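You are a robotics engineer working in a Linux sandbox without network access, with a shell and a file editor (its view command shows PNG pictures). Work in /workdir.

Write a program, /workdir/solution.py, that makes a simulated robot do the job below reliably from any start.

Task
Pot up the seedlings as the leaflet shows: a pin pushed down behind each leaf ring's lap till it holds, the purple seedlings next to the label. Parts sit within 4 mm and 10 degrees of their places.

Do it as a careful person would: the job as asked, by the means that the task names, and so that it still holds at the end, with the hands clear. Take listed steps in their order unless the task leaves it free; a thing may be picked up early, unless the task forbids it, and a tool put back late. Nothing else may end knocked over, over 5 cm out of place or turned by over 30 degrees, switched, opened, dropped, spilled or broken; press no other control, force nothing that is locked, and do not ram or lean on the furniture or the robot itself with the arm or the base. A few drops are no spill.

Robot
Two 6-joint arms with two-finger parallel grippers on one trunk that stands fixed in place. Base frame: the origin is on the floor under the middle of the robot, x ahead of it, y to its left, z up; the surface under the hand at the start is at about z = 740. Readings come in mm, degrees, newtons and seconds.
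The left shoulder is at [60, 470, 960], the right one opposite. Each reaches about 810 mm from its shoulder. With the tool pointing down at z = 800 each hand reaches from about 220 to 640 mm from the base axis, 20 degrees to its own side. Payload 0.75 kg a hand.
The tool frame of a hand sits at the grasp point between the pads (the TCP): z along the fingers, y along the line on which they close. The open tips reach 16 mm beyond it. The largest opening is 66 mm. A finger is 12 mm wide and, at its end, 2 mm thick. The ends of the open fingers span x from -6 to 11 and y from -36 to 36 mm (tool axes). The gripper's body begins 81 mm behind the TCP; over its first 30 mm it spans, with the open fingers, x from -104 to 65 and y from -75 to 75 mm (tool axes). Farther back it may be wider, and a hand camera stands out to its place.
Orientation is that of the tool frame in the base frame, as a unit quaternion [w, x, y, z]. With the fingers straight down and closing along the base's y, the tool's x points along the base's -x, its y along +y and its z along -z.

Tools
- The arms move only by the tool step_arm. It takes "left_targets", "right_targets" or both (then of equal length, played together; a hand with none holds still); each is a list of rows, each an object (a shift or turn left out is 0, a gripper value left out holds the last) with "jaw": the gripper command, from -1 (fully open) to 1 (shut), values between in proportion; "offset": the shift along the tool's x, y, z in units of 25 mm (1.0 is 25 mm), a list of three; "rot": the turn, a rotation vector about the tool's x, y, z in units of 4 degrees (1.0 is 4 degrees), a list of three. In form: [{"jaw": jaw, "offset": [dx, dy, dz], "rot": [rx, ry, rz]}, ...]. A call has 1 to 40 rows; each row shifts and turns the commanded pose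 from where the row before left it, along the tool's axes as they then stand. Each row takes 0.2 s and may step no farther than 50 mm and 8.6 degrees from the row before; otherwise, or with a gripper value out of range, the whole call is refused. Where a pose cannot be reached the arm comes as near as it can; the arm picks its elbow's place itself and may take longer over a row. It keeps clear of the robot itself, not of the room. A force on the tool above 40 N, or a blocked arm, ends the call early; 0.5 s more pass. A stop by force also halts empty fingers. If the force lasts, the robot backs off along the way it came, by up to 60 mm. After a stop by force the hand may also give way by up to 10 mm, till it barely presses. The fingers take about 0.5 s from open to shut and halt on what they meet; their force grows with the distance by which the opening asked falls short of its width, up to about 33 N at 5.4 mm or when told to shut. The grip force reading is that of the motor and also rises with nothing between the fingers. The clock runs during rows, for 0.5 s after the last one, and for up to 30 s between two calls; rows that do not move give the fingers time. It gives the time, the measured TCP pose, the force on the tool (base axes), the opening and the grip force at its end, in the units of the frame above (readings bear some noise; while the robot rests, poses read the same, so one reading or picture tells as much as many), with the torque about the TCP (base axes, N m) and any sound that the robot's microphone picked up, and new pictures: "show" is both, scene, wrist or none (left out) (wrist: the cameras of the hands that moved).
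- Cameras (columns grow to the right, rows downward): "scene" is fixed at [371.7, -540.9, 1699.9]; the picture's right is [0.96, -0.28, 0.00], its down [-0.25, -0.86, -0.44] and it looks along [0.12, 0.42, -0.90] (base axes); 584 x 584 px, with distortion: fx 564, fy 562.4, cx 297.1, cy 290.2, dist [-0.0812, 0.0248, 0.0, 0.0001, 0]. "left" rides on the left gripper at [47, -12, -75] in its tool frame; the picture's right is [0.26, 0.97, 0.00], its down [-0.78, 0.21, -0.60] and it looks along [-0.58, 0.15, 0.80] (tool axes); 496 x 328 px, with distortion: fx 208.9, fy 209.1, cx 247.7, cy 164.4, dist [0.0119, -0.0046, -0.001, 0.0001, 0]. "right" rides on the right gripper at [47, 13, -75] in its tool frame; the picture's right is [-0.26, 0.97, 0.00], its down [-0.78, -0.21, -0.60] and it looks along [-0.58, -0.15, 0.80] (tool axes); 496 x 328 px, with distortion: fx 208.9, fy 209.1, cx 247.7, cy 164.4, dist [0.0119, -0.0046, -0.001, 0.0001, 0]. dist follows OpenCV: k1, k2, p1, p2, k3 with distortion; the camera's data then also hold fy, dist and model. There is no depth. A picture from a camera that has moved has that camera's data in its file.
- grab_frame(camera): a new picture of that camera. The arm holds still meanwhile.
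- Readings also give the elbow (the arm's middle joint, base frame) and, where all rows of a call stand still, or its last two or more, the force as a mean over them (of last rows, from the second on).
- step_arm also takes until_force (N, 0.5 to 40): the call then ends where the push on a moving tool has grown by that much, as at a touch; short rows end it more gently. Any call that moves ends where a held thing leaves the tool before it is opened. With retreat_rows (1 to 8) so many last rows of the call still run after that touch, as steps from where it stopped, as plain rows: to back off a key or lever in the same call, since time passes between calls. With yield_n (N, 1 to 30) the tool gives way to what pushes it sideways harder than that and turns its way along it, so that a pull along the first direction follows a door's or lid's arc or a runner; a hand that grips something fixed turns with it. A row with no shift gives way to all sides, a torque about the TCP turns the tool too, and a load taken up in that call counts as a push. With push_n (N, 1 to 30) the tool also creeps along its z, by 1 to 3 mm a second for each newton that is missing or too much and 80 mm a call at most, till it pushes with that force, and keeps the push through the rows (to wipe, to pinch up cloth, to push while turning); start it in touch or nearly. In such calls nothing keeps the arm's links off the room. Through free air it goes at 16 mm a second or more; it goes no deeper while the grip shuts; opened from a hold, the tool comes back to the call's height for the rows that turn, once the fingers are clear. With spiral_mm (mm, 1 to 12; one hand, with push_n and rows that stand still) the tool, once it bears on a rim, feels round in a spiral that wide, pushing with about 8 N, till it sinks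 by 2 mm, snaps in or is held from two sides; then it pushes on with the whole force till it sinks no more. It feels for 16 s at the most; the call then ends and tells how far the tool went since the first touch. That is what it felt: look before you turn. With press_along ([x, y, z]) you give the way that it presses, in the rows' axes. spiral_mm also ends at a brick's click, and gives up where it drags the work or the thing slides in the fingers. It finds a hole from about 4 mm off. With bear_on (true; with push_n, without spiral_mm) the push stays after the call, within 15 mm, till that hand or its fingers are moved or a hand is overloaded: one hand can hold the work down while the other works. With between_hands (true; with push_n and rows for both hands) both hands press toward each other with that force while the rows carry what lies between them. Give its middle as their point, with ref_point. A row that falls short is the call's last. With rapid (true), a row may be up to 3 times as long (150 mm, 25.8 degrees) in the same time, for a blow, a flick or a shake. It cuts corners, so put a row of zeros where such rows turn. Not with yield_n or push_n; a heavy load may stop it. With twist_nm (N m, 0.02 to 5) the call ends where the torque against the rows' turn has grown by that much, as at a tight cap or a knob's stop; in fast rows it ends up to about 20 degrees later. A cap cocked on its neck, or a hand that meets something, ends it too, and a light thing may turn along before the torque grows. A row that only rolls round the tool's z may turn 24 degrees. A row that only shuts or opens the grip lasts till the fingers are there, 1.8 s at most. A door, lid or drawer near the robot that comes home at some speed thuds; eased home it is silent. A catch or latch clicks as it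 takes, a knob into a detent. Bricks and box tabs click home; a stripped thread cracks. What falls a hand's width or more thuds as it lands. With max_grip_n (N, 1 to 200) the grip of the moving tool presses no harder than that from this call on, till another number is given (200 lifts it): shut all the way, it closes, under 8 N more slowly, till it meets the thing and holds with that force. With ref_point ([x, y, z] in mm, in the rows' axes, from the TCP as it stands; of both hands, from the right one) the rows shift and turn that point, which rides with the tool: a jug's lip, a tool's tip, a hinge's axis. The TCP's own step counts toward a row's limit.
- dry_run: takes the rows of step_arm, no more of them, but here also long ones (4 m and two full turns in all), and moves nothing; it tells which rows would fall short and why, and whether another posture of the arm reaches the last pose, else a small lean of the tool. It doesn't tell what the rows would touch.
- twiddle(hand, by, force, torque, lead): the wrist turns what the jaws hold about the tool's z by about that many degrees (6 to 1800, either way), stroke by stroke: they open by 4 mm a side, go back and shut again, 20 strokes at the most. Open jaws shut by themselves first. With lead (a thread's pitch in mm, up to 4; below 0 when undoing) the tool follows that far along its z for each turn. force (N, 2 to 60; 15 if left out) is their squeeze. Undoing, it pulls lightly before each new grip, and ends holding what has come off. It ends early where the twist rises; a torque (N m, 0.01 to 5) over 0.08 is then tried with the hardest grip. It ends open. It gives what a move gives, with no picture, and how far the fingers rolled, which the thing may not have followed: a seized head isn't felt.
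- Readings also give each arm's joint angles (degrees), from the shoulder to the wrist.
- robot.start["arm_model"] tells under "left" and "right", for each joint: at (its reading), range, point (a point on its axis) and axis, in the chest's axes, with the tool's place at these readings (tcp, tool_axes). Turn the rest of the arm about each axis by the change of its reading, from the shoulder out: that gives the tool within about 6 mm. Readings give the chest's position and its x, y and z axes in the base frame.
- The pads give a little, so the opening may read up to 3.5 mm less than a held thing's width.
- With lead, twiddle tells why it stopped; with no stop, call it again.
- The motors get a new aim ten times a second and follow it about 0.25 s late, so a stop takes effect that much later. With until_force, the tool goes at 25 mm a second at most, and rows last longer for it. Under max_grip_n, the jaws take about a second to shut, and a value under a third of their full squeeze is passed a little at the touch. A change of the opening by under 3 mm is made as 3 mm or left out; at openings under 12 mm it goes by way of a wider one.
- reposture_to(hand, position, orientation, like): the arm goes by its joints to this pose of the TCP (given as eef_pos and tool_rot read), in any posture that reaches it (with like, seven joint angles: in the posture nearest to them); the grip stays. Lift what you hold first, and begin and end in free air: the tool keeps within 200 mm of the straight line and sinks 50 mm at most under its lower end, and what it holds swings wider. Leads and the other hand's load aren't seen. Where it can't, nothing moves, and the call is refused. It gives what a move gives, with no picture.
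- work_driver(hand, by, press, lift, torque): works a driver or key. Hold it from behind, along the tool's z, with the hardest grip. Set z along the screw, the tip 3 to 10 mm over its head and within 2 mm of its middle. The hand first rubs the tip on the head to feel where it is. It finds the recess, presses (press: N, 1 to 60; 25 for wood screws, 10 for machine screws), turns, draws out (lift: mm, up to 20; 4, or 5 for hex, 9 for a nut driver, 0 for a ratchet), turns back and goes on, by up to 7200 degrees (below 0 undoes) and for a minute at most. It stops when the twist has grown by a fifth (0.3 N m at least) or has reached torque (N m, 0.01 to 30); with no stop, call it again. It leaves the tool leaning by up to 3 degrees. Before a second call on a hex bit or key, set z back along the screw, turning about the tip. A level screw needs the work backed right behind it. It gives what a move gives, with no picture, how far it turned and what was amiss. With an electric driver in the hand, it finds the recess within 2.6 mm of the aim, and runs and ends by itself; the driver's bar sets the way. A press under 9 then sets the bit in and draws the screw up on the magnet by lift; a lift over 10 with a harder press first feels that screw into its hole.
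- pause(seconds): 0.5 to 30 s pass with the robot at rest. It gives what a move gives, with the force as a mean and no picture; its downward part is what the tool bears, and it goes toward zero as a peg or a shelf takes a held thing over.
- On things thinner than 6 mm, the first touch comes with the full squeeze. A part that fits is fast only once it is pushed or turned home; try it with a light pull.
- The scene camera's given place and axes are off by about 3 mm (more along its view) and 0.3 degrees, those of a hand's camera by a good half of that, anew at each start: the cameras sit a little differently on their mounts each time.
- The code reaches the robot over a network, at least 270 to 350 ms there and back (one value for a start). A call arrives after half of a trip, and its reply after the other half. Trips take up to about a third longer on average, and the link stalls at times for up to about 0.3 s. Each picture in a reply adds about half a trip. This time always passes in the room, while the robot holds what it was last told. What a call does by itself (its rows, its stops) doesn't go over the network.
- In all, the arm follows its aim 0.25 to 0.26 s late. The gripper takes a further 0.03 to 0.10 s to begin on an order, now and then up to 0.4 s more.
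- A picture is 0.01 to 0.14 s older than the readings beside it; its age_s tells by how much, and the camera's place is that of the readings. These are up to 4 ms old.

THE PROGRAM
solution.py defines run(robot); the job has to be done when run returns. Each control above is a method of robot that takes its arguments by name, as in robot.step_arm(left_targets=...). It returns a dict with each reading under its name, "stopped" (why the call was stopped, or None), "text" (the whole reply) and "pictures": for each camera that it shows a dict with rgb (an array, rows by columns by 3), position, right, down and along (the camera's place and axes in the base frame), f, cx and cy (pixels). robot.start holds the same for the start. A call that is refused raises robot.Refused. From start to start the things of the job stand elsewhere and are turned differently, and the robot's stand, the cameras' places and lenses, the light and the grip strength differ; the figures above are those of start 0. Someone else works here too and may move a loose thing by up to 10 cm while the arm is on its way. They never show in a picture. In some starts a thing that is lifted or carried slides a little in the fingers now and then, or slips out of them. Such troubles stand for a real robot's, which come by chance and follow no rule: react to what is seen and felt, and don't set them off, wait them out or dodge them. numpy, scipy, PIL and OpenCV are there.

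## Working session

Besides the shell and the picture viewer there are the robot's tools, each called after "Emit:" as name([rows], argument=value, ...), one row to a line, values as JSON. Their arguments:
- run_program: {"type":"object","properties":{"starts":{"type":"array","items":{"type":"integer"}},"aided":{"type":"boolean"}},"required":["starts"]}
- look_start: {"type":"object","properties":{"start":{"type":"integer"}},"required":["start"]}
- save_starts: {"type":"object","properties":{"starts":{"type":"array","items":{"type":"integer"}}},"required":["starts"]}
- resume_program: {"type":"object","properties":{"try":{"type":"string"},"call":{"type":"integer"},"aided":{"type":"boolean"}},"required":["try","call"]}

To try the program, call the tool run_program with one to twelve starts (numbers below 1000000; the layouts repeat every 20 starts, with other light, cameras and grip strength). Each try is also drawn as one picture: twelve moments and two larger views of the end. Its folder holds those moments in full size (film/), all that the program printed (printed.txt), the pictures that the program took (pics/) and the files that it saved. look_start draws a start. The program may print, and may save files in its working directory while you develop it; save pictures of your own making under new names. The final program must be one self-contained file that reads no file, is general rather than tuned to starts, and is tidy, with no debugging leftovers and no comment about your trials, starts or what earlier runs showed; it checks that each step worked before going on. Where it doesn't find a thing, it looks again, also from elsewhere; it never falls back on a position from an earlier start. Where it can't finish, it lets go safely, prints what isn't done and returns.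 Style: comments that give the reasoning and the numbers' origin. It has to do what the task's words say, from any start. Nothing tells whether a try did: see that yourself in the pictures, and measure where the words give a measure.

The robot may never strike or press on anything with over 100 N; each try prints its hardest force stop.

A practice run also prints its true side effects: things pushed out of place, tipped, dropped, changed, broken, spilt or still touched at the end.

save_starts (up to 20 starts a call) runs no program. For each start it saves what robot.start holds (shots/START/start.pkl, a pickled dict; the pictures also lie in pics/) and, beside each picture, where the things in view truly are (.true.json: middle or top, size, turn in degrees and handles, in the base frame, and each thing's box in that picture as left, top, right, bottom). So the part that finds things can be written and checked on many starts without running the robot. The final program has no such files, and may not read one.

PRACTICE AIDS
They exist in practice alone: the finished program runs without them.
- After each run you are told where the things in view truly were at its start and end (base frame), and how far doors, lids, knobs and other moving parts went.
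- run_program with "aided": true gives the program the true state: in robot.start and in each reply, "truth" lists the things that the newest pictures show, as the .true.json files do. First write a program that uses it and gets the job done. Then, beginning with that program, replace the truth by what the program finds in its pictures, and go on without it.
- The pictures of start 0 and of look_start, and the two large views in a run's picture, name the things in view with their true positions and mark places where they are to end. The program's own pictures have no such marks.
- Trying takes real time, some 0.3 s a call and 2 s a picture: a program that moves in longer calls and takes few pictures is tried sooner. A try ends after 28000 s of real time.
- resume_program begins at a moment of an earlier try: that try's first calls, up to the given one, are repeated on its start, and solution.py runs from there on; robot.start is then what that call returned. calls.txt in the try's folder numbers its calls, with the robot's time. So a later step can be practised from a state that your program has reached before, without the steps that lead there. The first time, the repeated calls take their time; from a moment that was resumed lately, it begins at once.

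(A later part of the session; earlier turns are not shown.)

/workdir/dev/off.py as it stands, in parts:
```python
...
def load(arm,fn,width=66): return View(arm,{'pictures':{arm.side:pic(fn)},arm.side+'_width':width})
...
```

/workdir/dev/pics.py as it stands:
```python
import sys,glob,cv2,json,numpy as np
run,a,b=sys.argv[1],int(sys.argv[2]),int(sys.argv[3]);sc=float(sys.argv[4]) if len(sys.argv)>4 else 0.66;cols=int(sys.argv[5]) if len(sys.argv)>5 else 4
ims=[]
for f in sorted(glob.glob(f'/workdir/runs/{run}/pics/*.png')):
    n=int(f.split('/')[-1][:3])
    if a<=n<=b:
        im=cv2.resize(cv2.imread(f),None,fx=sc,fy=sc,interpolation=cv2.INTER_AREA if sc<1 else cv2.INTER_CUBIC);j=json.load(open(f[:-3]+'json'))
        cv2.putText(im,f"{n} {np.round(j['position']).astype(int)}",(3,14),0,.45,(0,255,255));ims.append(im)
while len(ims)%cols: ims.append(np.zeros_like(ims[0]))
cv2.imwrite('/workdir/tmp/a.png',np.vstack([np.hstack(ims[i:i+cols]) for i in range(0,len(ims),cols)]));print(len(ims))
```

View /workdir/tmp/b.png

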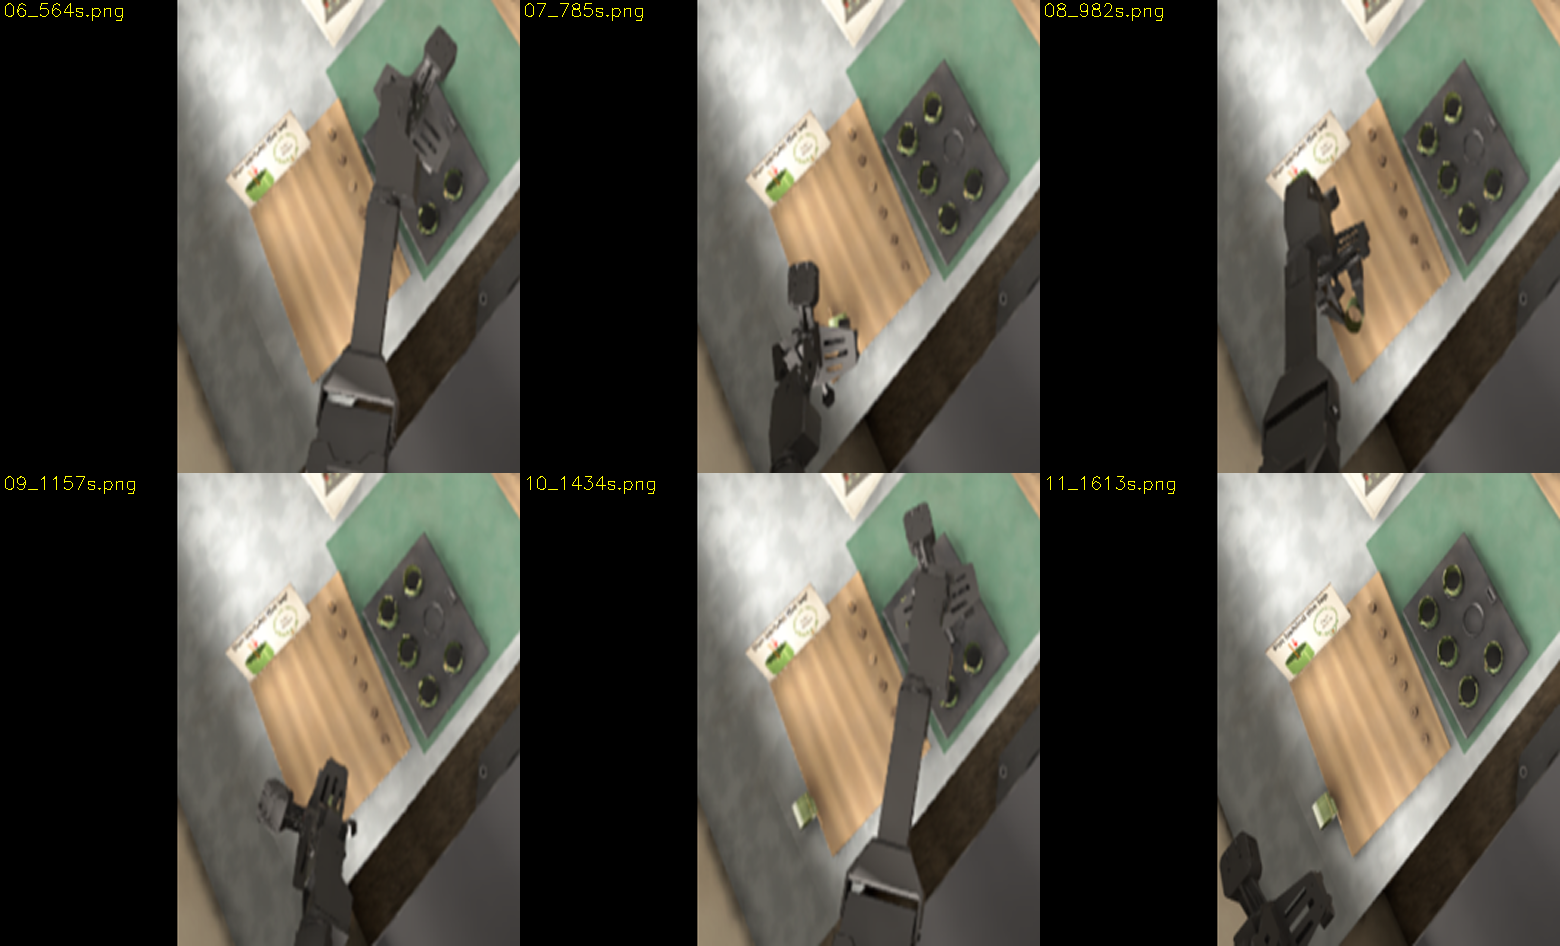

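```bash
cd /workdir && python3 - <<'E'
import glob,json
fs=sorted(glob.glob('runs/116_start160/pics/*.json'),key=lambda f:int(f.split('/')[-1].split('_')[0]))
for f in fs[55:132]:
    j=json.load(open(f));print(f.split('/')[-1][:-5],[round(x) for x in j['position']],end=' | ')
E
echo; awk '$2>500 && $2<800' runs/116_start160/calls.txt | tr '\n' ';'
```

```text
178_left [334, 265, 907] | 186_left [312, 77, 943] | 187_left [308, 72, 916] | 199_left [307, 71, 903] | 208_left [308, 70, 887] | 210_left [307, 70, 926] | 211_left [373, 260, 906] | 218_left [382, 80, 942] | 220_left [382, 71, 916] | 230_left [382, 72, 905] | 237_left [382, 72, 888] | 238_left [382, 80, 942] | 240_left [347, 166, 994] | 241_left [388, 101, 947] | 242_left [416, 114, 950] | 243_left [371, 74, 948] | 249_left [389, 241, 924] | 250_left [429, 153, 1011] | 251_left [355, 82, 1007] | 252_left [414, 101, 927] | 253_left [387, 101, 948] | 254_left [416, 115, 948] | 256_left [372, 75, 947] | 257_left [428, 153, 1012] | 258_left [353, 82, 1009] | 259_left [362, 123, 1005] | 260_left [415, 373, 1005] | 261_left [308, 119, 1004] | 263_left [422, 288, 1006] | 264_left [435, 106, 1006] | 265_left [299, 210, 1005] | 266_left [279, 381, 1005] | 267_left [286, 301, 1004] | 268_left [429, 201, 1006] | 269_left [312, 24, 1005] | 270_left [405, 61, 1005] | 271_left [446, 350, 1027] | 273_left [444, 302, 1025] | 274_left [446, 401, 1026] | 275_left [491, 256, 947] | 276_left [364, 336, 945] | 277_left [275, 217, 945] | 278_left [382, 117, 945] | 292_left [428, 362, 913] | 293_left [486, 448, 946] | 294_left [342, 471, 945] | 296_left [303, 333, 945] | 297_left [439, 280, 945] | 311_left [425, 362, 912] | 312_left [485, 448, 946] | 313_left [342, 472, 946] | 314_left [303, 333, 944] | 315_left [440, 281, 946] | 329_left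 [424, 362, 913] | 330_left [485, 448, 946] | 331_left [342, 472, 945] | 332_left [303, 333, 945] | 334_left [441, 280, 946] | 348_left [424, 363, 912] | 349_left [486, 446, 946] | 351_left [341, 472, 945] | 352_left [303, 332, 943] | 353_left [440, 282, 946] | 367_left [424, 362, 913] | 368_left [487, 448, 947] | 369_left [340, 471, 945] | 370_left [304, 333, 944] | 371_left [439, 281, 945] | 384_left [425, 362, 911] | 385_left [388, 98, 949] | 386_left [416, 116, 947] | 387_left [370, 76, 948] | 388_left [428, 152, 1009] | 389_left [354, 82, 1008] | 390_left [377, 342, 1007] | 391_left [413, 372, 1008] | 392_left [421, 287, 1005] | 
196 501.1 s step_arm;197 502.3 s step_arm;198 503.4 s step_arm;199 506.2 s step_arm;200 509.8 s step_arm;201 513.0 s step_arm;202 518.1 s step_arm;203 524.6 s step_arm;204 529.9 s step_arm;205 531.7 s step_arm;206 535.3 s step_arm;207 537.7 s step_arm;208 539.9 s step_arm;209 543.6 s step_arm;210 549.4 s step_arm;211 554.8 s step_arm;212 559.3 s step_arm;213 563.7 s step_arm;214 569.1 s step_arm;215 575.2 s step_arm;216 581.1 s step_arm;217 585.1 s step_arm;218 589.7 s step_arm;219 594.4 s step_arm;220 598.6 s step_arm;221 602.5 s step_arm;222 607.0 s step_arm;223 610.8 s step_arm;224 613.6 s step_arm;225 617.7 s step_arm;226 621.9 s step_arm;227 624.9 s step_arm;228 629.8 s step_arm;229 632.4 s step_arm;230 635.7 s step_arm;231 641.3 s step_arm;232 646.7 s step_arm;233 652.5 s step_arm;234 658.0 s step_arm;235 665.2 s step_arm;236 667.8 s step_arm;237 669.4 s step_arm;238 671.2 s step_arm;239 673.0 s step_arm;240 674.2 s step_arm;241 677.0 s step_arm;242 678.0 s reposture_to;243 683.6 s step_arm;244 686.6 s step_arm;245 688.2 s step_arm;246 689.8 s step_arm;247 692.2 s step_arm;248 699.8 s step_arm;249 705.2 s step_arm;250 711.0 s step_arm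;251 716.5 s step_arm;252 724.7 s step_arm;253 727.3 s step_arm;254 728.9 s step_arm;255 730.7 s step_arm;256 732.0 s step_arm;257 733.4 s step_arm;258 736.6 s step_arm;259 737.6 s reposture_to;260 743.4 s step_arm;261 746.2 s step_arm;262 747.8 s step_arm;263 749.4 s step_arm;264 751.8 s step_arm;265 759.3 s step_arm;266 764.7 s step_arm;267 770.4 s step_arm;268 776.0 s step_arm;269 785.4 s step_arm;270 788.0 s step_arm;271 789.6 s step_arm;272 791.4 s step_arm;273 792.6 s step_arm;274 793.6 s step_arm;275 796.6 s step_arm;276 797.7 s reposture_to;
```

```bash
cd /workdir && python3 dev/pics.py 116_start160 218 263 0.66 5
```

```text
25
```

View /workdir/tmp/a.png

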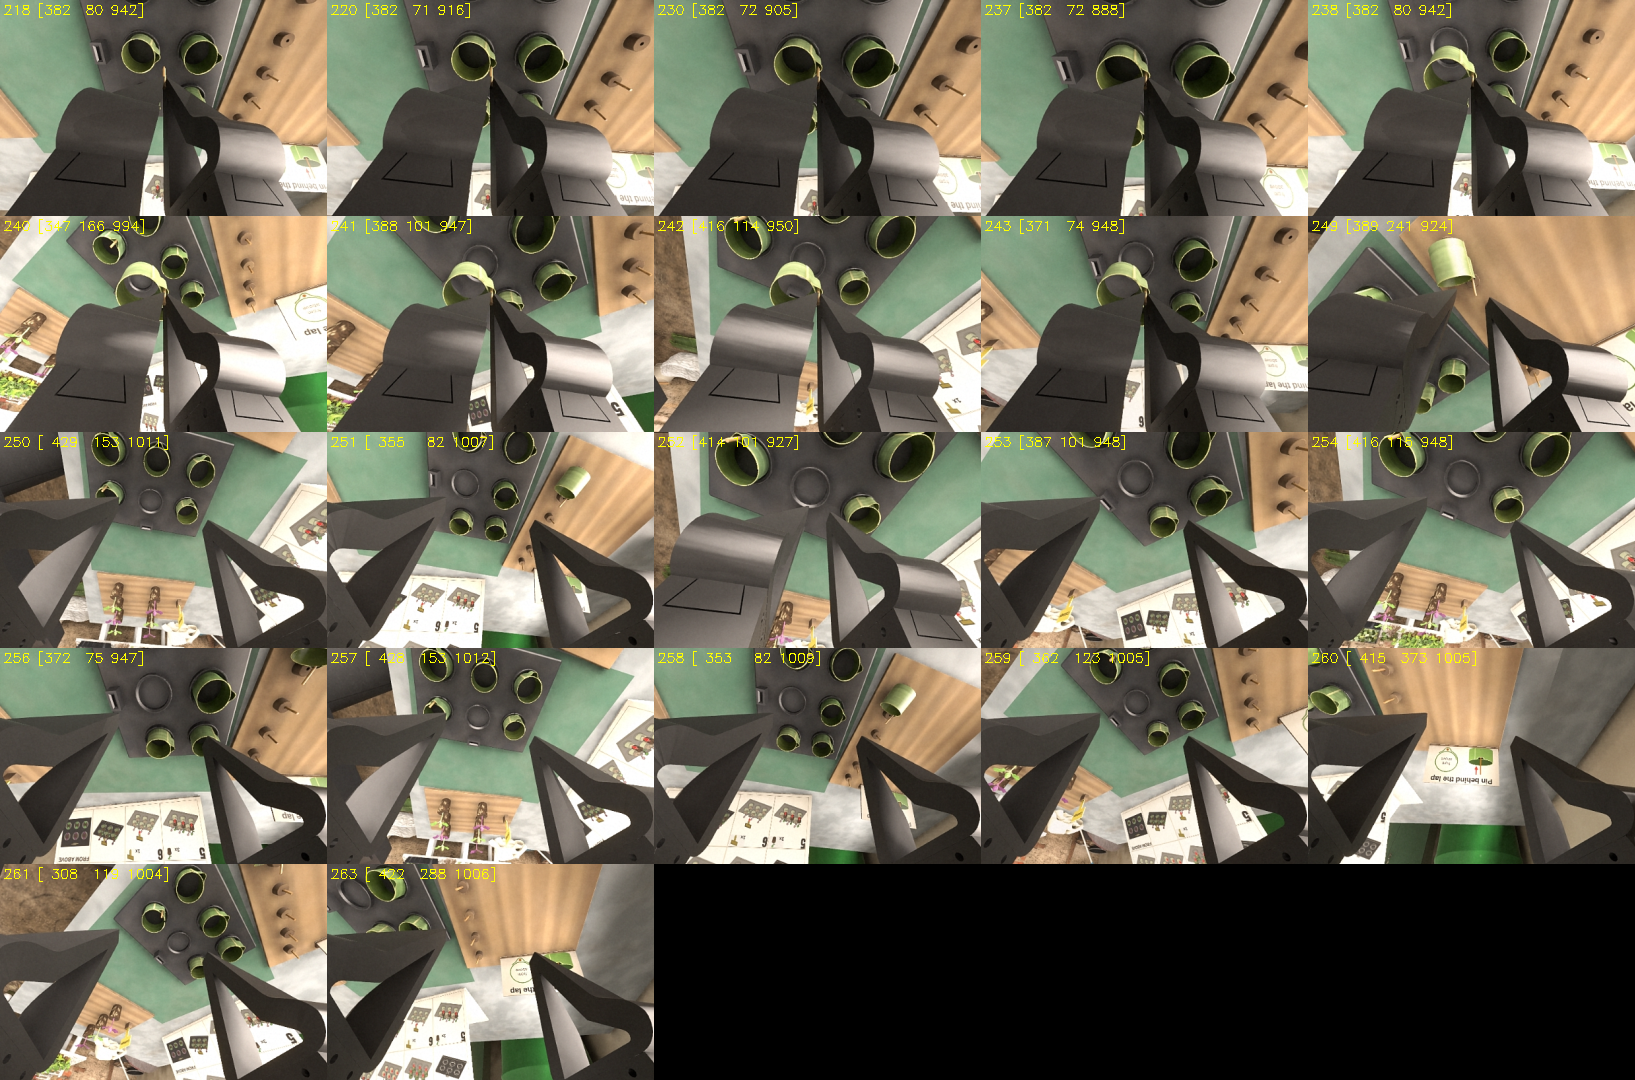

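```bash
cd /workdir && ls -la src dev | head -120 && grep -n "outside the lap\|^def \|^class \|    def " solution.py | sed -n 1,260p
```

```text
dev:
total 248
drwxr-xr-x  2 agent agent 4096 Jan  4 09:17 .
drwxr-xr-x 10 agent agent 4096 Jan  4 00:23 ..
-rwxr-xr-x  1 agent agent  211 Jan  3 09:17 at.sh
-rw-r--r--  1 agent agent  655 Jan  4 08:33 crop.py
-rw-r--r--  1 agent agent 4366 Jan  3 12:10 dbg.py
-rw-r--r--  1 agent agent 1204 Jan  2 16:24 e1.py
-rw-r--r--  1 agent agent 1475 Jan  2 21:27 e10.py
-rw-r--r--  1 agent agent 1122 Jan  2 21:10 e11.py
-rw-r--r--  1 agent agent 1564 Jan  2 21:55 e12.py
-rw-r--r--  1 agent agent 1056 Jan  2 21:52 e13.py
-rw-r--r--  1 agent agent 1645 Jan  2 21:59 e14.py
-rw-r--r--  1 agent agent  752 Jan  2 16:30 e2.py
-rw-r--r--  1 agent agent 3000 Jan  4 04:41 e20.py
-rw-r--r--  1 agent agent 2527 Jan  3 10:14 e21.py
-rw-r--r--  1 agent agent  499 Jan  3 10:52 e22.py
-rw-r--r--  1 agent agent   94 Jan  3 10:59 e23.py
-rw-r--r--  1 agent agent 2958 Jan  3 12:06 e24.py
-rw-r--r--  1 agent agent  961 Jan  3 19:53 e25.py
-rw-r--r--  1 agent agent 2748 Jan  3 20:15 e26.py
-rw-r--r--  1 agent agent  894 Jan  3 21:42 e27.py
-rw-r--r--  1 agent agent 1471 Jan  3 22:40 e28.py
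-rw-r--r--  1 agent agent  798 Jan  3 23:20 e29.py
-rw-r--r--  1 agent agent  915 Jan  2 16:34 e3.py
-rw-r--r--  1 agent agent   99 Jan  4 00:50 e30.py
-rw-r--r--  1 agent agent 4922 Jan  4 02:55 e31.py
-rw-r--r--  1 agent agent 4738 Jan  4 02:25 e32.py
-rw-r--r--  1 agent agent 3466 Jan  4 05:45 e33.py
-rw-r--r--  1 agent agent 1460 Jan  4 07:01 e34.py
-rw-r--r--  1 agent agent 4183 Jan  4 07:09 e35.py
-rw-r--r--  1 agent agent  839 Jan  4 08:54 e36.py
-rw-r--r--  1 agent agent 1350 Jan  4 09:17 e37.py
-rw-r--r--  1 agent agent 1889 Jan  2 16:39 e4.py
-rw-r--r--  1 agent agent  898 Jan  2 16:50 e5.py
-rw-r--r--  1 agent agent 1654 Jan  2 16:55 e6.py
-rw-r--r--  1 agent agent  599 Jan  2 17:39 e7.py
-rw-r--r--  1 agent agent 1905 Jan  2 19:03 e8.py
-rw-r--r--  1 agent agent 1059 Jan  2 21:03 e9.py
-rw-r--r--  1 agent agent  392 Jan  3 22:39 jam.py
-rw-r--r--  1 agent agent 2665 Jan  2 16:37 kin.py
-rw-r--r--  1 agent agent  819 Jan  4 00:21 laps.py
-rwxr-xr-x  1 agent agent  260 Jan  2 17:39 last.sh
-rwxr-xr-x  1 agent agent  353 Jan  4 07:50 lg.sh
-rw-r--r--  1 agent agent 2093 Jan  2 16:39 lib0.py
-rwxr-xr-x  1 agent agent  156 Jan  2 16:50 mk.sh
-rw-r--r--  1 agent agent  750 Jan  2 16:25 mont.py
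-rw-r--r--  1 agent agent 7553 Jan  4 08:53 off.py
-rw-r--r--  1 agent agent  737 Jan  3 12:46 pics.py
-rw-r--r--  1 agent agent  838 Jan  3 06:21 pins.py
-rw-r--r--  1 agent agent  513 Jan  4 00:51 pinv.py
-rw-r--r--  1 agent agent  912 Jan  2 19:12 plot.py
-rwxr-xr-x  1 agent agent  213 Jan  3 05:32 seg.sh
-rw-r--r--  1 agent agent  439 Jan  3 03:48 state.py
-rw-r--r--  1 agent agent  232 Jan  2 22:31 sub.py
-rwxr-xr-x  1 agent agent  137 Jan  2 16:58 t.sh
-rw-r--r--  1 agent agent  500 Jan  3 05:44 trayfit.py
-rw-r--r--  1 agent agent 3609 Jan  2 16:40 vis0.py
-rw-r--r--  1 agent agent 1039 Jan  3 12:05 yaws.py

src:
total 144
drwxr-xr-x  2 agent agent  4096 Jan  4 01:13 .
drwxr-xr-x 10 agent agent  4096 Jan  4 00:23 ..
-rw-r--r--  1 agent agent  5082 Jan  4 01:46 s1_base.py
-rw-r--r--  1 agent agent 17336 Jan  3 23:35 s2_arm.py
-rw-r--r--  1 agent agent 13411 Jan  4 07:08 s3_view.py
-rw-r--r--  1 agent agent  9805 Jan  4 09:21 s4_tray.py
-rw-r--r--  1 agent agent 12251 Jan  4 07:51 s5_ring.py
-rw-r--r--  1 agent agent  5051 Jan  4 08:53 s6_pin.py
-rw-r--r--  1 agent agent  8727 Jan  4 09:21 s7_plant.py
-rw-r--r--  1 agent agent 13565 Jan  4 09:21 s8_job.py
-rw-r--r--  1 agent agent 31373 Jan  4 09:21 s9_steps.py
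34:class Trouble(Exception):
38:class Stuck(Trouble):
42:def turn(vector):
47:def turn_of(matrix):
52:def about_z(angle):
56:def about_y(angle):
60:def wrap(angle, period=360.0):
64:def unit(v):
68:def bearing(v):
72:def heading(angle):
76:def at(xy, z):
80:def apart(a, b):
85:def tilt_of(axis):
89:def attitude(yaw, lean=0.0):
94:def placed(points, pose):
99:def line(a, b, count):
104:def circle(centre, radius, count=48):
109:def arc(centre, radius, middle, half, count):
114:class Body:
117:    def __init__(self, place, axes):
120:    def put(self, place, axes):
126:    def point(self, points):
129:    def local(self, points):
132:    def moved(self, values):
136:    def raised(self, by):
139:    def upright(self, twist=0.0):
142:    def within(self, frame):
146:    def carried(self, frame):
150:    def hand_pose(self, held):
156:    def yaw(self):
160:    def tilt(self):
182:def eased(rows):
188:class Arm:
196:    def __init__(self, robot, side):
218:    def forward(self, q):
225:    def inverse(self, place, axes):
236:    def slack(self, place, axes):
248:    def read(self, reply):
256:    def pose_at(self, joints, error=None):
261:    def joints_for(self, place, axes):
265:    def place(self):
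269:    def axes(self):
273:    def tool(self):
276:    def point(self, in_tool):
281:    def rows_for(self, commands):
297:    def send(self, commands, look=False, **options):
320:    def lead(self, q, way):
326:    def follow(self, path, look=False, free=True):
349:    def reposture(self, place, axes):
364:    def straight(self, start, end, step):
370:    def move(self, place, axes=None, step=15.0, look=False, free=True):
374:    def within_reach(self, place, axes):
379:    def travel(self, place, axes, height, look=False):
397:    def lean_for(self, points, facing):
405:    def facing(self, point):
408:    def jacobian(self, in_tool):
410:        def where(q):
415:    def nudge(self, shift, in_tool, look=False, free=True):
426:    def trim(self, in_tool, target, within=0.7, height=2.0, tries=6):
438:    def bring(self, in_tool, target, axes, within=0.7, step=10.0):
443:    def ease(self, in_tool, mouth, depth):
461:    def press(self, in_tool, target, most):
478:    def give(self, in_tool):
482:    def bear(self, in_tool, target, load):
491:    def jaws(self, opening, force=200, rows=4):
495:    def look(self):
509:def camera_axes(picture):
514:def sample(image, pixels):
518:class View:
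521:    def __init__(self, arm):
545:    def correct(self):
550:    def project(self, points):
560:    def read(self, image, points):
563:    def ray(self, pixels):
569:    def on_level(self, pixels, z):
573:    def silhouette(self, points, margin=0):
582:    def hide(self, points, margin=2):
586:    def grey(self, image):
590:    def orange(self):
594:    def leaf(self):
600:    def wood(self):
603:    def tint(self, colour):
609:    def tinted(self, colour, least):
614:    def balanced(self):
620:    def sees(self, points):
623:    def plan(self, image, centre, z, half, cell):
633:class Curve:
641:    def __init__(self, points, image, kind, least, free=None):
644:    def seen(self, view):
647:    def response(self, pixels, normals):
648:        def across(offset):
655:    def normals(self, view):
659:    def search(self, view, reach):
673:class Fit:
682:    def __init__(self, view, model, guess, spread, reaches, start=None):
687:        def project(v):
712:    def share_of(self, first, last=None):
719:def shifted(curves, pivot, lift, tilt_x, tilt_y):
727:def peaks(score, count, gap):
734:def local_mean(image, seen, kernel, least):
741:def strength(view, curves, most=2):
746:def calibrate_mount(arm, views):
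755:    def model(offset):
786:def corners(pose, half=TRAY_HALF):
790:def plate_edges(view, outline, top):
796:def rectangles(view, inside, outside, half, centre, z):
807:def tray_curves(view, values, marks):
818:def fit_tray(view, pose, rough=False, lift=0.0, marks=()):
834:def search_tray(view, yaw=None):
850:def fit_slot(view, tray):
852:    def slit(shift):
861:def slot_missed(view, tray):
868:def search_board(view, centre):
870:    def outline(values):
880:def calibrate(arm, sightings):
889:    def misses(v):
910:class Mat:
915:    def __init__(self, views, tray):
934:    def room(self, points):
938:    def places(self, least):
953:class Part(Body):
957:    def foot(self):
960:    def hide(self, view):
964:    def is_like(self, other):
967:    def off(self, other):
972:    def locate(self, view, gripped=False):
984:    def lies_in(self, hand):
989:    def squashed(self, points, view, share):
995:    def distinct(cls, found):
1004:class Ring(Part):
1019:    def hulls(self):
1022:    def foot_edges(self, eye, lap_known):
1033:    def fit(self, view, spread=(8, 8, 3, 1, 1), reaches=(8, 5, 3), lap_known=False, gripped=False, loose=False):
1038:        def shaped(points, values):
1041:        def rim(values):
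1044:        def lap(values):
1070:    def fit_held(self, view):
1074:    def search(cls, view, centre, half, level=BOARD):
1085:class FallenRing(Body):
1097:    def grips(self, arm):
1110:    def in_the_way(hand, points):
1115:    def green(view):
1121:    def search(cls, view):
1127:    def fit(self, views):
1144:        def misses(values):
1155:class Pin(Part):
1165:    def hulls(self):
1168:    def streak(self, view, images, tops, along):
1175:    def fit(self, view):
1184:    def locate(self, view, gripped=False):
1187:    def fit_held(self, view):
1195:        def body(values):
1201:        def outline(values):
1221:    def contrast(self, view, first, last):
1226:    def stands_in(self, ring, view):
1233:    def bearing_in(cls, ring, view):
1241:def leaf_outline(centre, half_axes, slopes):
1246:class Seedling(Part):
1257:    def __init__(self, place, axes, colour, potted=False):
1265:    def hulls(self):
1269:    def plug_outline(self, eye):
1280:    def fit(self, view, spread=(8, 8, 3, 1, 1, 20), reaches=(9, 6, 4, 2.5, 2), gripped=False, loose=False):
1291:        def outline(values):
1304:    def fit_held(self, view):
1307:    def small_leaf(self, view):
1311:    def search(cls, view, centre, half, level=BOARD):
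1328:class Label(Part):
1340:    def hulls(self):
1344:    def fit(self, view, spread=(8, 8, 3, 2, 2, 15), reaches=(10, 7, 4, 2.5, 2), gripped=False, loose=False):
1353:        def outline(values):
1361:    def fit_held(self, view):
1364:    def off(self, other):
1368:    def seen_from(self, place):
1373:    def search(cls, view, centre, half, level=BOARD):
1382:            def overlap(label):
1400:def view_pose(arm, target, facing, lean, height):
1408:def look_at(arm, target, twist=0.0, lean=5.0, height=900.0):
1419:def holds(arm, places, lean):
1429:def plan_grip(arm, *places):
1434:def ring_seat(socket):
1439:def seedling_seat(socket):
1444:def squeezing(arm):
1457:def park(arm):
1462:class Job:
1463:    def __init__(self, robot):
1476:    def use(self, arm):
1483:    def find_tray(self, arm, yaw=None):
1493:    def get_bearings(self, arm):
1521:    def track_tray(self, view, *also):
1537:    def on_tray(self, body):
1541:    def in_tray(self, body):
1544:    def over_tray(self, points, margin=0):
1547:    def on_mat(self, point):
1550:    def see_tray(self, arm):
1559:    def work_place(self):
1575:    def handles(self):
1581:    def tray_within(self, leeway):
1586:    def pull_tray(self):
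1603:    def drag_tray(self, goals):
1610:        def hand_path(between, facing, lean, rows_each):
1638:    def seat_tray(self, _):
1658:    def note(self, parts):
1666:    def forget(self, place):
1669:    def pass_over(self, part, noted_at):
1675:    def search(self, view, wanted, centre, half):
1681:    def find(self, arm, wanted):
1701:    def without_seated(self, view):
1706:    def green_patches(self, views):
1710:    def see_patch(self, arm, place):
1720:    def clear_tray(self, arm):
1734:    def stand_ring_up(self, arm, views):
1744:        def accessible(ring):  # the open hand keeps 50 mm from the card, and doesn't go out past the board or the mat
1759:    def move_fallen(self, arm, ring, board, ground, twist, lean):
1784:    def see_board(self, arm):
1793:    def take_pin(self, arm, goal):
1811:    def take(self, arm, part, *goals):
1851:    def carry(self, arm, goal, height):
1872:    def hover(self, arm, seat):
1886:    def lower(self, arm, goal, entry, end, within=0.7):
1892:    def let_go(self, arm, part):
1900:    def put_back(self, arm):
1910:    def examine(self, arm, seat, socket, view=None, leeway=1.0):
1930:    def check(self, arm, seat, socket, view=None, leeway=1.0):
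1938:    def dropped_in(self, arm, seat, socket):
1946:    def seat_ring(self, socket):
1968:    def see_ring(self, view, ring, tilt=1.0):
1974:    def seat_pin(self, socket):
2017:        # A pin that has got outside the lap may snap, too, but would fall when let go. Its lower
2022:            raise Trouble("the pin has gone down outside the lap")
2030:    def relay_place(self, seedling, seat):
2045:    def relay(self, seat):
2068:    def next_seedling(self, seat):
2083:    def seat_seedling(self, socket):
2103:    def turn_ring_back(self, arm, socket, view):
2120:    def seat_label(self, socket):
2154:    def inspect(self, _):
2161:    def undone(self):
2167:    def work(self):
2184:    def leave(self, arm):
2191:def run(robot):
```

```bash
cd /workdir && sed -n 1780,2205p solution.py
```

```text
        for socket in near:  # a finger may have caught one of them, too
            self.examine(arm, ring_seat(socket), socket)
        return spot

    def see_board(self, arm):
        """Find the pins' board. The hand faces the mat, so that the row of pins runs across the picture."""
        for dx, dy in sorted(itertools.product((0, -70, 70), (0, -50, 50, 100)), key=np.linalg.norm):
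            spot = self.mat.middle + [dx - 30, dy + 215, 0]
            fit = search_board(look_at(arm, spot, -85 - arm.facing(spot), 10, 960), spot)
            if fit:
                return Body(at(fit.values, self.board), about_z(fit.values[2]))
        raise Trouble("the pins' board is not seen")

    def take_pin(self, arm, goal):
        """Pins are too thin to be told from afar, so the hand goes from holder to holder."""
        for _ in HOLDERS:
            self.board_pose = self.board_pose or self.see_board(arm)
            holder = self.board_pose.point(HOLDERS[self.holder % len(HOLDERS)])
            try:
                self.take(arm, Pin(holder + Pin.HEIGHT * UP, np.eye(3)), goal)
                break
            except Trouble:
                self.board_pose, self.holder = None, self.holder + 1  # perhaps the board has been moved
        else:
            raise Trouble("no pin is found")
        arm.move(arm.grip.place + 35 * UP, step=8, free=False)
        if arm.place[2] < arm.grip.place[2] + 26 and arm.width > SHUT:  # the board's weight makes the arm sag by 13 mm
            arm.move(arm.grip.place, step=8, free=False)
            self.let_go(arm, goal)
            raise Trouble("the pin sticks in its holder")

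    def take(self, arm, part, *goals):
        """Grip a part so that the arm can take it to the goals."""
        arm.opening, arm.lost_at = part.OPENING, part.place
        for _ in range(5):
            part = part.upright(arm.facing(part.place) - 185 - part.yaw if isinstance(part, Pin) else 0)
            held = plan_grip(arm, part, *goals)
            if not held:
                raise Trouble(f"the {part.NAME} is out of the {arm.side} arm's reach")
            view = arm.travel(*part.raised(part.LOOK).hand_pose(held), CLEAR, look=True)
            seen = part.locate(view)
            if not seen:
                self.pass_over(part, arm.lost_at)
                if not isinstance(part, Pin):
                    self.search(view, part, part.place, 130)
                raise Trouble(f"the {part.NAME} is no longer where it was")
            shift, twist, _ = seen.off(part)
            part = seen.upright(0 if seen.sure else 60)  # a lap that isn't seen may be behind a finger
            if seen.sure and shift < 5 and twist < 8:
                break
        else:
            if not seen.sure:
                self.pass_over(part, arm.lost_at)
            raise Trouble(f"the {part.NAME} is not seen clearly")
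        place, axes = part.hand_pose(held)
        place = at(place, seen.hand_pose(held)[0][2])  # a tilted ring's wall is higher on one side
        arm.move(place + (part.LOOK - 20) * UP, axes)
        arm.move(place, axes, 10)
        arm.trim(held.place, place + axes @ held.place, 1.2, 1.2 if isinstance(part, Ring) else 2)
        if isinstance(part, Pin):  # a finger that meets it at speed could drive it into its holder's wall
            arm.jaws(6, 4, 7)
        arm.jaws(*part.GRIP, rows=7)
        if arm.width < SHUT:
            self.let_go(arm, part)
            raise Trouble(f"the fingers have missed the {part.NAME}")
        arm.held = part.within(arm.tool)
        # A part that has stood askew in the tray is not to be put back there, but on flat ground.
        if not (self.over_tray(part.place) and arm.source and arm.source.is_like(part)):
            arm.source, arm.grip = part, arm.tool
        self.forget(arm.lost_at)

    def carry(self, arm, goal, height):
        """Take the held part to a pose, and see how it now lies in the hand. Returns the picture."""
        if arm.slack(*goal.hand_pose(arm.held)) < -5:
            self.put_back(arm)
            raise Trouble(f"the {goal.NAME} can't be taken to its place as it is held")
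        view = arm.travel(*goal.hand_pose(arm.held), height, look=True)
        for shift in 0 * UP, 25 * UP, 12 * arm.axes[:, 1]:  # against another background it may show better
            view = arm.move(arm.place + shift, look=True) if shift.any() else view
            part = arm.width > SHUT and arm.held.carried(view.tool).locate(view, gripped=True)
            if part:
                arm.held, arm.lost_at = part.within(view.tool), part.place
                break
        else:
            if arm.width < SHUT:
                arm.held = None
                raise Trouble(f"the {goal.NAME} is no longer in the hand")
            if not isinstance(goal, Seedling):  # its ring forgives a few millimetres
                raise Trouble(f"the {goal.NAME} is not seen clearly in the hand")
        arm.held.carried(view.tool).hide(view)
        return view

    def hover(self, arm, seat):
        """Carry the held part close above its seat, until both it and the tray are seen to stay put. Returns the picture."""
        (high, low), height = arm.held.HOVERS, arm.held.CARRY
        above, from_afar = high, np.inf
        for _ in range(8):
            view = self.carry(arm, self.on_tray(seat).raised(above), height)
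            moved = self.track_tray(view)
            if moved is None and from_afar > 3:  # too little of it shows from here
                from_afar, moved = self.see_tray(arm), np.inf
            if above == low and (moved or 0) < 3 and not arm.astray:
                return view
            above, height = (high, arm.held.CARRY) if (moved or 0) > 10 or arm.astray else (low, 0)
        raise Trouble("the tray does not stay put")

    def lower(self, arm, goal, entry, end, within=0.7):
        """Line the held part's foot up over its goal at one height, and lower it to another."""
        foot, axes = arm.held.foot, goal.hand_pose(arm.held)[1]
        arm.bring(foot, at(goal.foot, entry), axes, within, step=4.0)
        arm.move(arm.place - (arm.point(foot)[2] - end) * UP, step=3.0, free=False)

    def let_go(self, arm, part):
        """Open the hand and lift it clear. Returns the picture from above."""
        arm.held = arm.lost_at = None
        arm.jaws(part.OPENING, rows=3)
        view = arm.move(arm.place + (part.LOOK + 5) * UP, look=True)
        arm.opening = OPEN
        return view

    def put_back(self, arm):
        """Set the held part down where it first came from."""
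        part = arm.source
        if arm.slack(*part.hand_pose(arm.held)) < -5:  # it has swung too far in the fingers to be set upright there
            part = part.put(part.place, arm.grip.axes @ arm.held.axes)
        arm.travel(*part.raised(30).hand_pose(arm.held), part.CARRY)
        self.lower(arm, part, part.foot[2] + 26, part.foot[2] + 1)
        self.let_go(arm, part)
        self.note([part])

    def examine(self, arm, seat, socket, view=None, leeway=1.0):
        """The part that is seen at a seat, or None. It counts as seated within the task's limits, and else as loose."""
        part = None
        self.seated.pop((seat.NAME, socket), None)
        for twist in 0, -30, 30:
            if twist or not view:
                view = look_at(arm, self.on_tray(seat).place, twist, 5, seat.place[2] + 90)
                self.track_tray(view, seat)
            goal = self.on_tray(seat)
            part = goal.locate(view) or part
            shift, twist, tilt = part.off(goal) if part else (np.inf, 0, 0)
            if max(shift / 4, twist / MOST_TWIST, tilt / 6) < leeway and part.sure:
                self.seated[seat.NAME, socket], arm.lost_at = self.in_tray(part), None
                self.forget(part.place)
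                return part
        if part:
            arm.lost_at = part.place
            self.note([part])
        return part

    def check(self, arm, seat, socket, view=None, leeway=1.0):
        part = self.examine(arm, seat, socket, view, leeway)
        if not part:  # it may lie across its seat, and only a ring can be cleared away from there
            raise (Trouble if isinstance(seat, Ring) else Stuck)(f"the {seat.NAME} is not seen in its place")
        if (seat.NAME, socket) not in self.seated:
            shift, *angles = part.off(self.on_tray(seat))
            raise Trouble(f"the {seat.NAME} sits {shift:.1f} mm and {max(angles):.0f} degrees off")

    def dropped_in(self, arm, seat, socket):
        """Whether a part that has left the hand too early has landed in its seat, where no second one must go."""
        if self.failures[seat.NAME, socket] and not arm.held:
            self.examine(arm, seat, socket)
        return (seat.NAME, socket) in self.seated

    # -- steps 2 to 6. Each may be begun anew, also with its part in the hand. --

    def seat_ring(self, socket):
        arm, seat = self.use(self.left), ring_seat(socket)
        if self.dropped_in(arm, seat, socket):
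            return
        if not arm.held:
            if self.failures["ring", socket] or self.failures["pin", socket]:
                self.clear_tray(arm)
            self.take(arm, self.find(arm, seat), self.on_tray(seat))
            if not self.on_mat(arm.source.place):
                # The arm's readings are a little off that far from the tray, and a pin's height can't be seen.
                self.board += (arm.source.foot[2] - self.board) / 2
        ring = arm.held.carried(arm.tool)
        if ring.off(self.on_tray(seat))[0] < 4:  # it stands in its collar, and only has to be turned
            arm.move(*ring.upright(wrap(self.tray[2] - ring.yaw)).hand_pose(arm.held), step=3.0, free=False)
        else:
            self.hover(arm, seat)
            goal, foot = self.on_tray(seat), arm.held.foot
            # The collar leaves it 1 mm all round. Once it is half way in, it may drop the rest.
            arm.bring(foot, at(goal.place, COLLAR + 3), goal.hand_pose(arm.held)[1], 2.0, 4.0)
            arm.ease(foot, at(goal.place, COLLAR), 4)
        self.check(arm, seat, socket, self.let_go(arm, seat))

    def see_ring(self, view, ring, tilt=1.0):
        """The ring under the pin, or None. The pin hides the lap, so the ring's turn is taken as it was."""
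        view.arm.held.carried(view.tool).hide(view)
        seen = ring.fit(view, (3, 3, 2, tilt, tilt), lap_known=True)
        return seen and seen.put(seen.place, about_z(ring.yaw - seen.yaw) @ seen.axes)

    def seat_pin(self, socket):
        arm, (high, low) = self.use(self.left), Pin.HOVERS
        seat = Pin(Ring.POCKET + (Pin.HEIGHT - Pin.DEPTH) * UP, np.eye(3))  # in the ring's frame
        ring = self.on_tray(self.seated["ring", socket])
        fresh = not arm.held
        if fresh:
            self.take_pin(arm, seat.carried(ring))
        # First the pin is held beside the lap, where neither hides the other.
        view = self.carry(arm, seat.moved([0, -7, high, 0, 0, 0]).carried(ring).upright(), Pin.CARRY)
        if fresh:  # now it is known where its point stood, in case it has to be put back
            arm.source = arm.held.carried(arm.grip)
            # If the closing fingers have jolted it up, its length is misjudged, and it seems to lie beside their middle.
            if abs(arm.held.place[1]) > 1.8:
                self.put_back(arm)
                raise Trouble("the pin sits badly in the fingers")
        ring = ring.fit(view, (3, 3, 2, 1, 1), lap_known=True)
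        if not ring or not ring.sure:
            self.see_tray(arm)
            self.check(arm, ring_seat(socket), socket)
            raise Trouble("the ring's lap is not seen")
        pin, tip = seat.carried(ring).upright(), arm.held.foot
        ring = self.see_ring(arm.move(*pin.raised(low).hand_pose(arm.held), step=8, look=True), ring) or ring
        # Pushed onto the leaf's edge, the pin would throw the ring over. So it is first eased in and looked at.
        # Once it is in, it may tilt the ring a little, but must not be drawn back: the ring would come along.
        arm.ease(tip, ring.point(Ring.POCKET), 4)
        seen = self.see_ring(arm.look(), ring, 4.0)
        point = seen and seen.local(arm.point(tip))
        if not seen or point[2] > -2 or abs(np.hypot(*point[:2]) + Ring.POCKET[1]) > 3.5:
            raise Trouble("the pin has missed the gap behind the lap")
        # The loose ring turns with the pin, which is therefore pushed down where the lap ought to be.
        # The push ends about 1 mm farther out than it is aimed, which is 2.5 degrees of the ring.
        home = ring.upright(self.tray[2] + 2.5 - ring.yaw).point(Ring.POCKET) - (Pin.DEPTH + 4.5) * UP
        for _ in range(5):
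            arm.press(tip, home, 26)
            if arm.snapped or arm.point(tip)[2] > home[2] + 2 or arm.width < SHUT:
                break
            # That deep without a snap, it has slid up in the fingers. They take it anew, nearer its end.
            arm.jaws(8)
            arm.move(arm.place + 6 * UP, step=3.0)
            arm.jaws(0)
        if not arm.snapped:
            raise Trouble("the pin does not snap in")
        arm.trim(tip, home, 0.8, np.inf, 2)
        # A pin that has got outside the lap may snap, too, but would fall when let go. Its lower
        # half then shows, whether its place is reckoned from the fingers or from the ring.
        view = arm.look()
        outside = seat.moved([0, -3, 0, 0, 0, 0]).carried(self.see_ring(view, ring, 4.0) or ring)
        if min(arm.held.carried(view.tool).contrast(view, 25, 34), outside.contrast(view, 27, 36)) > 40:
            raise Trouble("the pin has gone down outside the lap")
        view, self.holder = self.let_go(arm, seat), self.holder + 1
        from_aside = (look_at(arm, ring.place, twist, 5, ring.place[2] + 70) for twist in (-30, 30))
        if not any(seat.stands_in(ring, one) for one in itertools.chain([view], from_aside)):
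            raise Stuck("the pin does not stand in its ring")
        self.seated["pin", socket] = seat.carried(ring_seat(socket))
        self.check(arm, ring_seat(socket), socket, view)

    def relay_place(self, seedling, seat):
        """A free place on the mat where the right hand can leave a seedling for the left one, both most upright."""
        spots = self.mat.places(21)  # the plug's foot needs 14 mm, the open hand 70 from whatever is tall
        spots = spots[~self.over_tray(spots, 23) & (spots[:, 0] > 250)]  # nearer, the arm would meet the trunk
        others = [part.place for part in self.loose if apart(part.place, seedling.place) > 20]
        for other in *placed(np.r_[SOCKETS, [SLOT]], self.tray), *others, *self.missing:
            spots = spots[np.linalg.norm((spots - other)[:, :2], axis=1) > 75]
        far = np.maximum(*(np.linalg.norm((spots - arm.shoulder)[:, :2], axis=1) for arm in (self.left, self.right)))
        for lean, yaw in itertools.product(range(0, 31, 4), range(0, 360, 20) if len(spots) else ()):
            place = seedling.put(at(spots[far.argmin()], TABLE + seedling.HEIGHT), about_z(self.tray[2] + yaw))
            farther = place.put(place.place + 6 * heading(self.left.facing(place.place)), place.axes)  # as it may land
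            if any(holds(self.left, (farther, self.on_tray(seat)), lean)) and any(holds(self.right, (place, seedling), lean)):
                return place
        raise Trouble("there is no room on the mat to pass the seedling on")

    def relay(self, seat):
        """The seedlings are out of the left arm's reach, and the rings out of the right one's."""
        arm, tray = self.use(self.right), self.tray
        # The arms read one place up to 10 mm apart, which would set the plug on the tray's edge. So they are made to agree.
        if self.see_tray(arm) < 20:
            arm.error[6:8] += (tray - self.tray)[:2]
            self.tray = tray
        seedling = arm.source if arm.held else self.find(arm, seat)
        place = self.relay_place(seedling.upright(), seat)
        if not arm.held:
            self.take(arm, seedling, place)
        self.carry(arm, place.raised(30), Seedling.CARRY)
        self.lower(arm, place, PLATE + 4, TABLE, 2.0)
        seedling = arm.held.carried(arm.tool).locate(arm.look(), gripped=True)
        if seedling and seedling.tilt > 10:
            raise Trouble("the seedling does not stand flat on the mat")
        seedling = place.locate(self.let_go(arm, place))
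        if not seedling:
            self.left.lost_at = place.place
            raise Trouble("the seedling is not seen where it was set down")
        self.note([seedling])
        return seedling

    def next_seedling(self, seat):
        """A seedling that the left hand can take. If it has missed one, both cameras first look for that."""
        lost_at = self.left.lost_at
        for looker in None, self.left, self.right:
            if looker and lost_at is not None:
                self.search(look_at(self.use(looker), lost_at, 0, 5, 935), seat, lost_at, 130)
            # From farther than 615 mm the hand would have to lean by over 15 degrees, and would meet the ring less exactly.
            near = [part for part in self.loose if part.is_like(seat) and apart(part.place, self.left.shoulder) < 615
                    and plan_grip(self.left, part.upright(), self.on_tray(seat))]
            if near:
                return near[-1]
        if lost_at is not None and all(apart(part.place, lost_at) > 100 for part in self.loose):
            self.missing.append(lost_at)
        return self.relay(seat)

    def seat_seedling(self, socket):
        arm, seat = self.use(self.left), seedling_seat(socket)
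        if self.dropped_in(arm, seat, socket):
            return
        if not arm.held:
            seedling = self.next_seedling(seat)
            self.take(self.use(arm), seedling, self.on_tray(seat))
        self.hover(arm, seat)
        # Opening inside the ring, a finger would hook it. So the fingers stay 3 mm above it, and the plug drops the rest.
        goal, foot, rim = self.on_tray(seat), arm.held.foot, SEAT + Ring.HEIGHT
        end = rim + 3 + max((foot - TIP_CORNERS) @ goal.hand_pose(arm.held)[1][2])
        self.lower(arm, goal, rim + 3, end)
        arm.trim(foot, at(goal.place, end), 0.8, 1.5, 4)
        for _ in range(5):
            if arm.point(foot)[2] < end - 1.5:  # the last step has overshot
                arm.nudge(at(goal.place, end) - arm.point(foot), foot)
        view = self.let_go(arm, seat)
        self.check(arm, seat, socket, view)
        self.turn_ring_back(arm, socket, view)

    def turn_ring_back(self, arm, socket, view):
        """A plug that drops in may turn its ring. That is undone only by three quarters, as the plug may turn along."""
        view.hide(self.on_tray(self.seated["seedling", socket]).hulls()[1], 1)
        ring = self.on_tray(ring_seat(socket))
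        ring = ring.fit(view, (2, 2, 2, 0.5, 0.5), lap_known=True) or ring
        # The lap tells the turn better than the pin does, but in hard light the pin may be taken for its edge.
        by_pin = Pin.bearing_in(ring, view)
        twist = wrap(self.tray[2] - ring.yaw) - (0 if ring.sure and abs(by_pin) < 7 else by_pin)
        if abs(twist) > MOST_TWIST:
            # The plug leaves no room for a finger, so the ring is taken from outside.
            middle, seat, arm.opening = at(TIP, 0), seedling_seat(socket), Seedling.OPENING
            arm.move(ring.place + 20 * UP - arm.axes @ middle)
            arm.bring(middle, ring.place, arm.axes)
            with squeezing(arm):  # only the hand rolls: a slip of the big joints would lift the ring out
                arm.follow([arm.joints - [0, 0, 0, 0, 0, 0.75 * twist * share] for share in eased(5)], free=False)
            self.check(arm, seat, socket, self.let_go(arm, seat))

    def seat_label(self, socket):
        arm = self.use(self.right)
        seat = self.in_tray(self.on_tray(Label(SLOT + 62 * UP, np.eye(3))).seen_from(arm.shoulder))
        if self.dropped_in(arm, seat, socket):
            return
        if not arm.held:
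            self.see_tray(arm)
            self.take(arm, self.find(arm, seat).seen_from(arm.shoulder), self.on_tray(seat))
        # Past the label the tray shows well enough to tell whether it has been moved, but not to place it better.
        tray, view = self.tray, self.carry(arm, self.on_tray(seat).raised(60), Label.CARRY)
        if (self.track_tray(view) or 0) > 10:
            raise Trouble("the tray has been moved")
        self.tray = tray
        # The slot's funnel forgives 2 mm, so the slot itself is measured, with the label's point drawn back beside it.
        mouth = seat.raised(SLOT[2] - seat.foot[2])
        place, axes = self.on_tray(mouth).hand_pose(arm.held)
        closer = fit_slot(arm.move(place + axes @ [14, 26, -28], axes, 8, look=True), self.tray)
        self.tray = self.tray if closer is None else closer
        goal, tip = self.on_tray(seat), arm.held.foot
        arm.move(*self.on_tray(mouth).raised(6).hand_pose(arm.held), step=4.0)
        # It goes in without force, and from 4 N on it would slide out of the fingers.
        arm.ease(tip, placed(SLOT - [0, self.label_error, 0], self.tray), 7)
        missed = slot_missed(arm.look(), self.tray)
        self.label_error += 1.5 * missed
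        if not missed and arm.point(tip)[2] < SLOT[2] - 4:
            arm.press(tip, goal.foot, 2)
        # On the slot's edge it may have slid or swung in the fingers, and would fall over when let go.
        label = arm.held.carried(arm.tool)
        label = label.locate(arm.look()) or label
        arm.held, (shift, _, tilt) = label.within(arm.tool), label.off(goal)
        if missed or shift > 7 or tilt > 8:
            raise Trouble("the label has met the slot's edge")
        self.check(arm, seat, socket, self.let_go(arm, seat))

    def inspect(self, _):
        """A last look at the seedlings, which the hand may have brushed when it came with the next part."""
        self.see_tray(self.use(self.left))
        for socket in range(6):
            self.check(self.left, seedling_seat(socket), socket, leeway=1.4)
        self.inspected = True

    def undone(self):
        """What is still to do, in the leaflet's order."""
        parts = [(name, socket) for name, count in (("ring", 6), ("pin", 6), ("seedling", 6), ("label", 1))
                 for socket in range(count) if (name, socket) not in self.seated]
        return [("tray", 0)] * (not self.tray_within(2)) + parts + [("last look", 0)] * (not self.inspected)

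    def work(self):
        """Do the first step that isn't done, until none is left or one has failed eight times."""
        steps = {"tray": self.seat_tray, "ring": self.seat_ring, "pin": self.seat_pin, "seedling": self.seat_seedling,
                 "label": self.seat_label, "last look": self.inspect}
        while self.undone():
            name, socket = self.undone()[0]
            try:
                for arm in self.left, self.right:
                    if arm.held and arm.held.NAME != name:
                        self.put_back(self.use(arm))
                steps[name](socket)
            except Trouble as trouble:
                print(f"{name} {socket + 1}: {trouble}")
                self.failures[name, socket] += 1
                if self.failures[name, socket] > 7 or isinstance(trouble, Stuck):
                    raise

    def leave(self, arm):
        """Set down what the hand still holds, and take the hand away."""
        if arm.held:
            self.put_back(self.use(arm))
        park(arm)


def run(robot):
    job = Job(robot)
    try:
        for arm in job.left, job.right:
            arm.reposture(arm.shoulder + REST, DOWN)
        job.work()
    except (Trouble, robot.Refused) as trouble:
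        print(f"Giving up: {trouble}")
    for arm in job.left, job.right:
        try:
            job.leave(arm)
        except (Trouble, robot.Refused) as trouble:
            print(f"The {arm.side} hand is not clear: {trouble}")
    undone = ", ".join(f"{name} {socket + 1}" for name, socket in job.undone())
    print(f"Not done: {undone}" if undone else "All six seedlings are potted up, and the label is in.")
```

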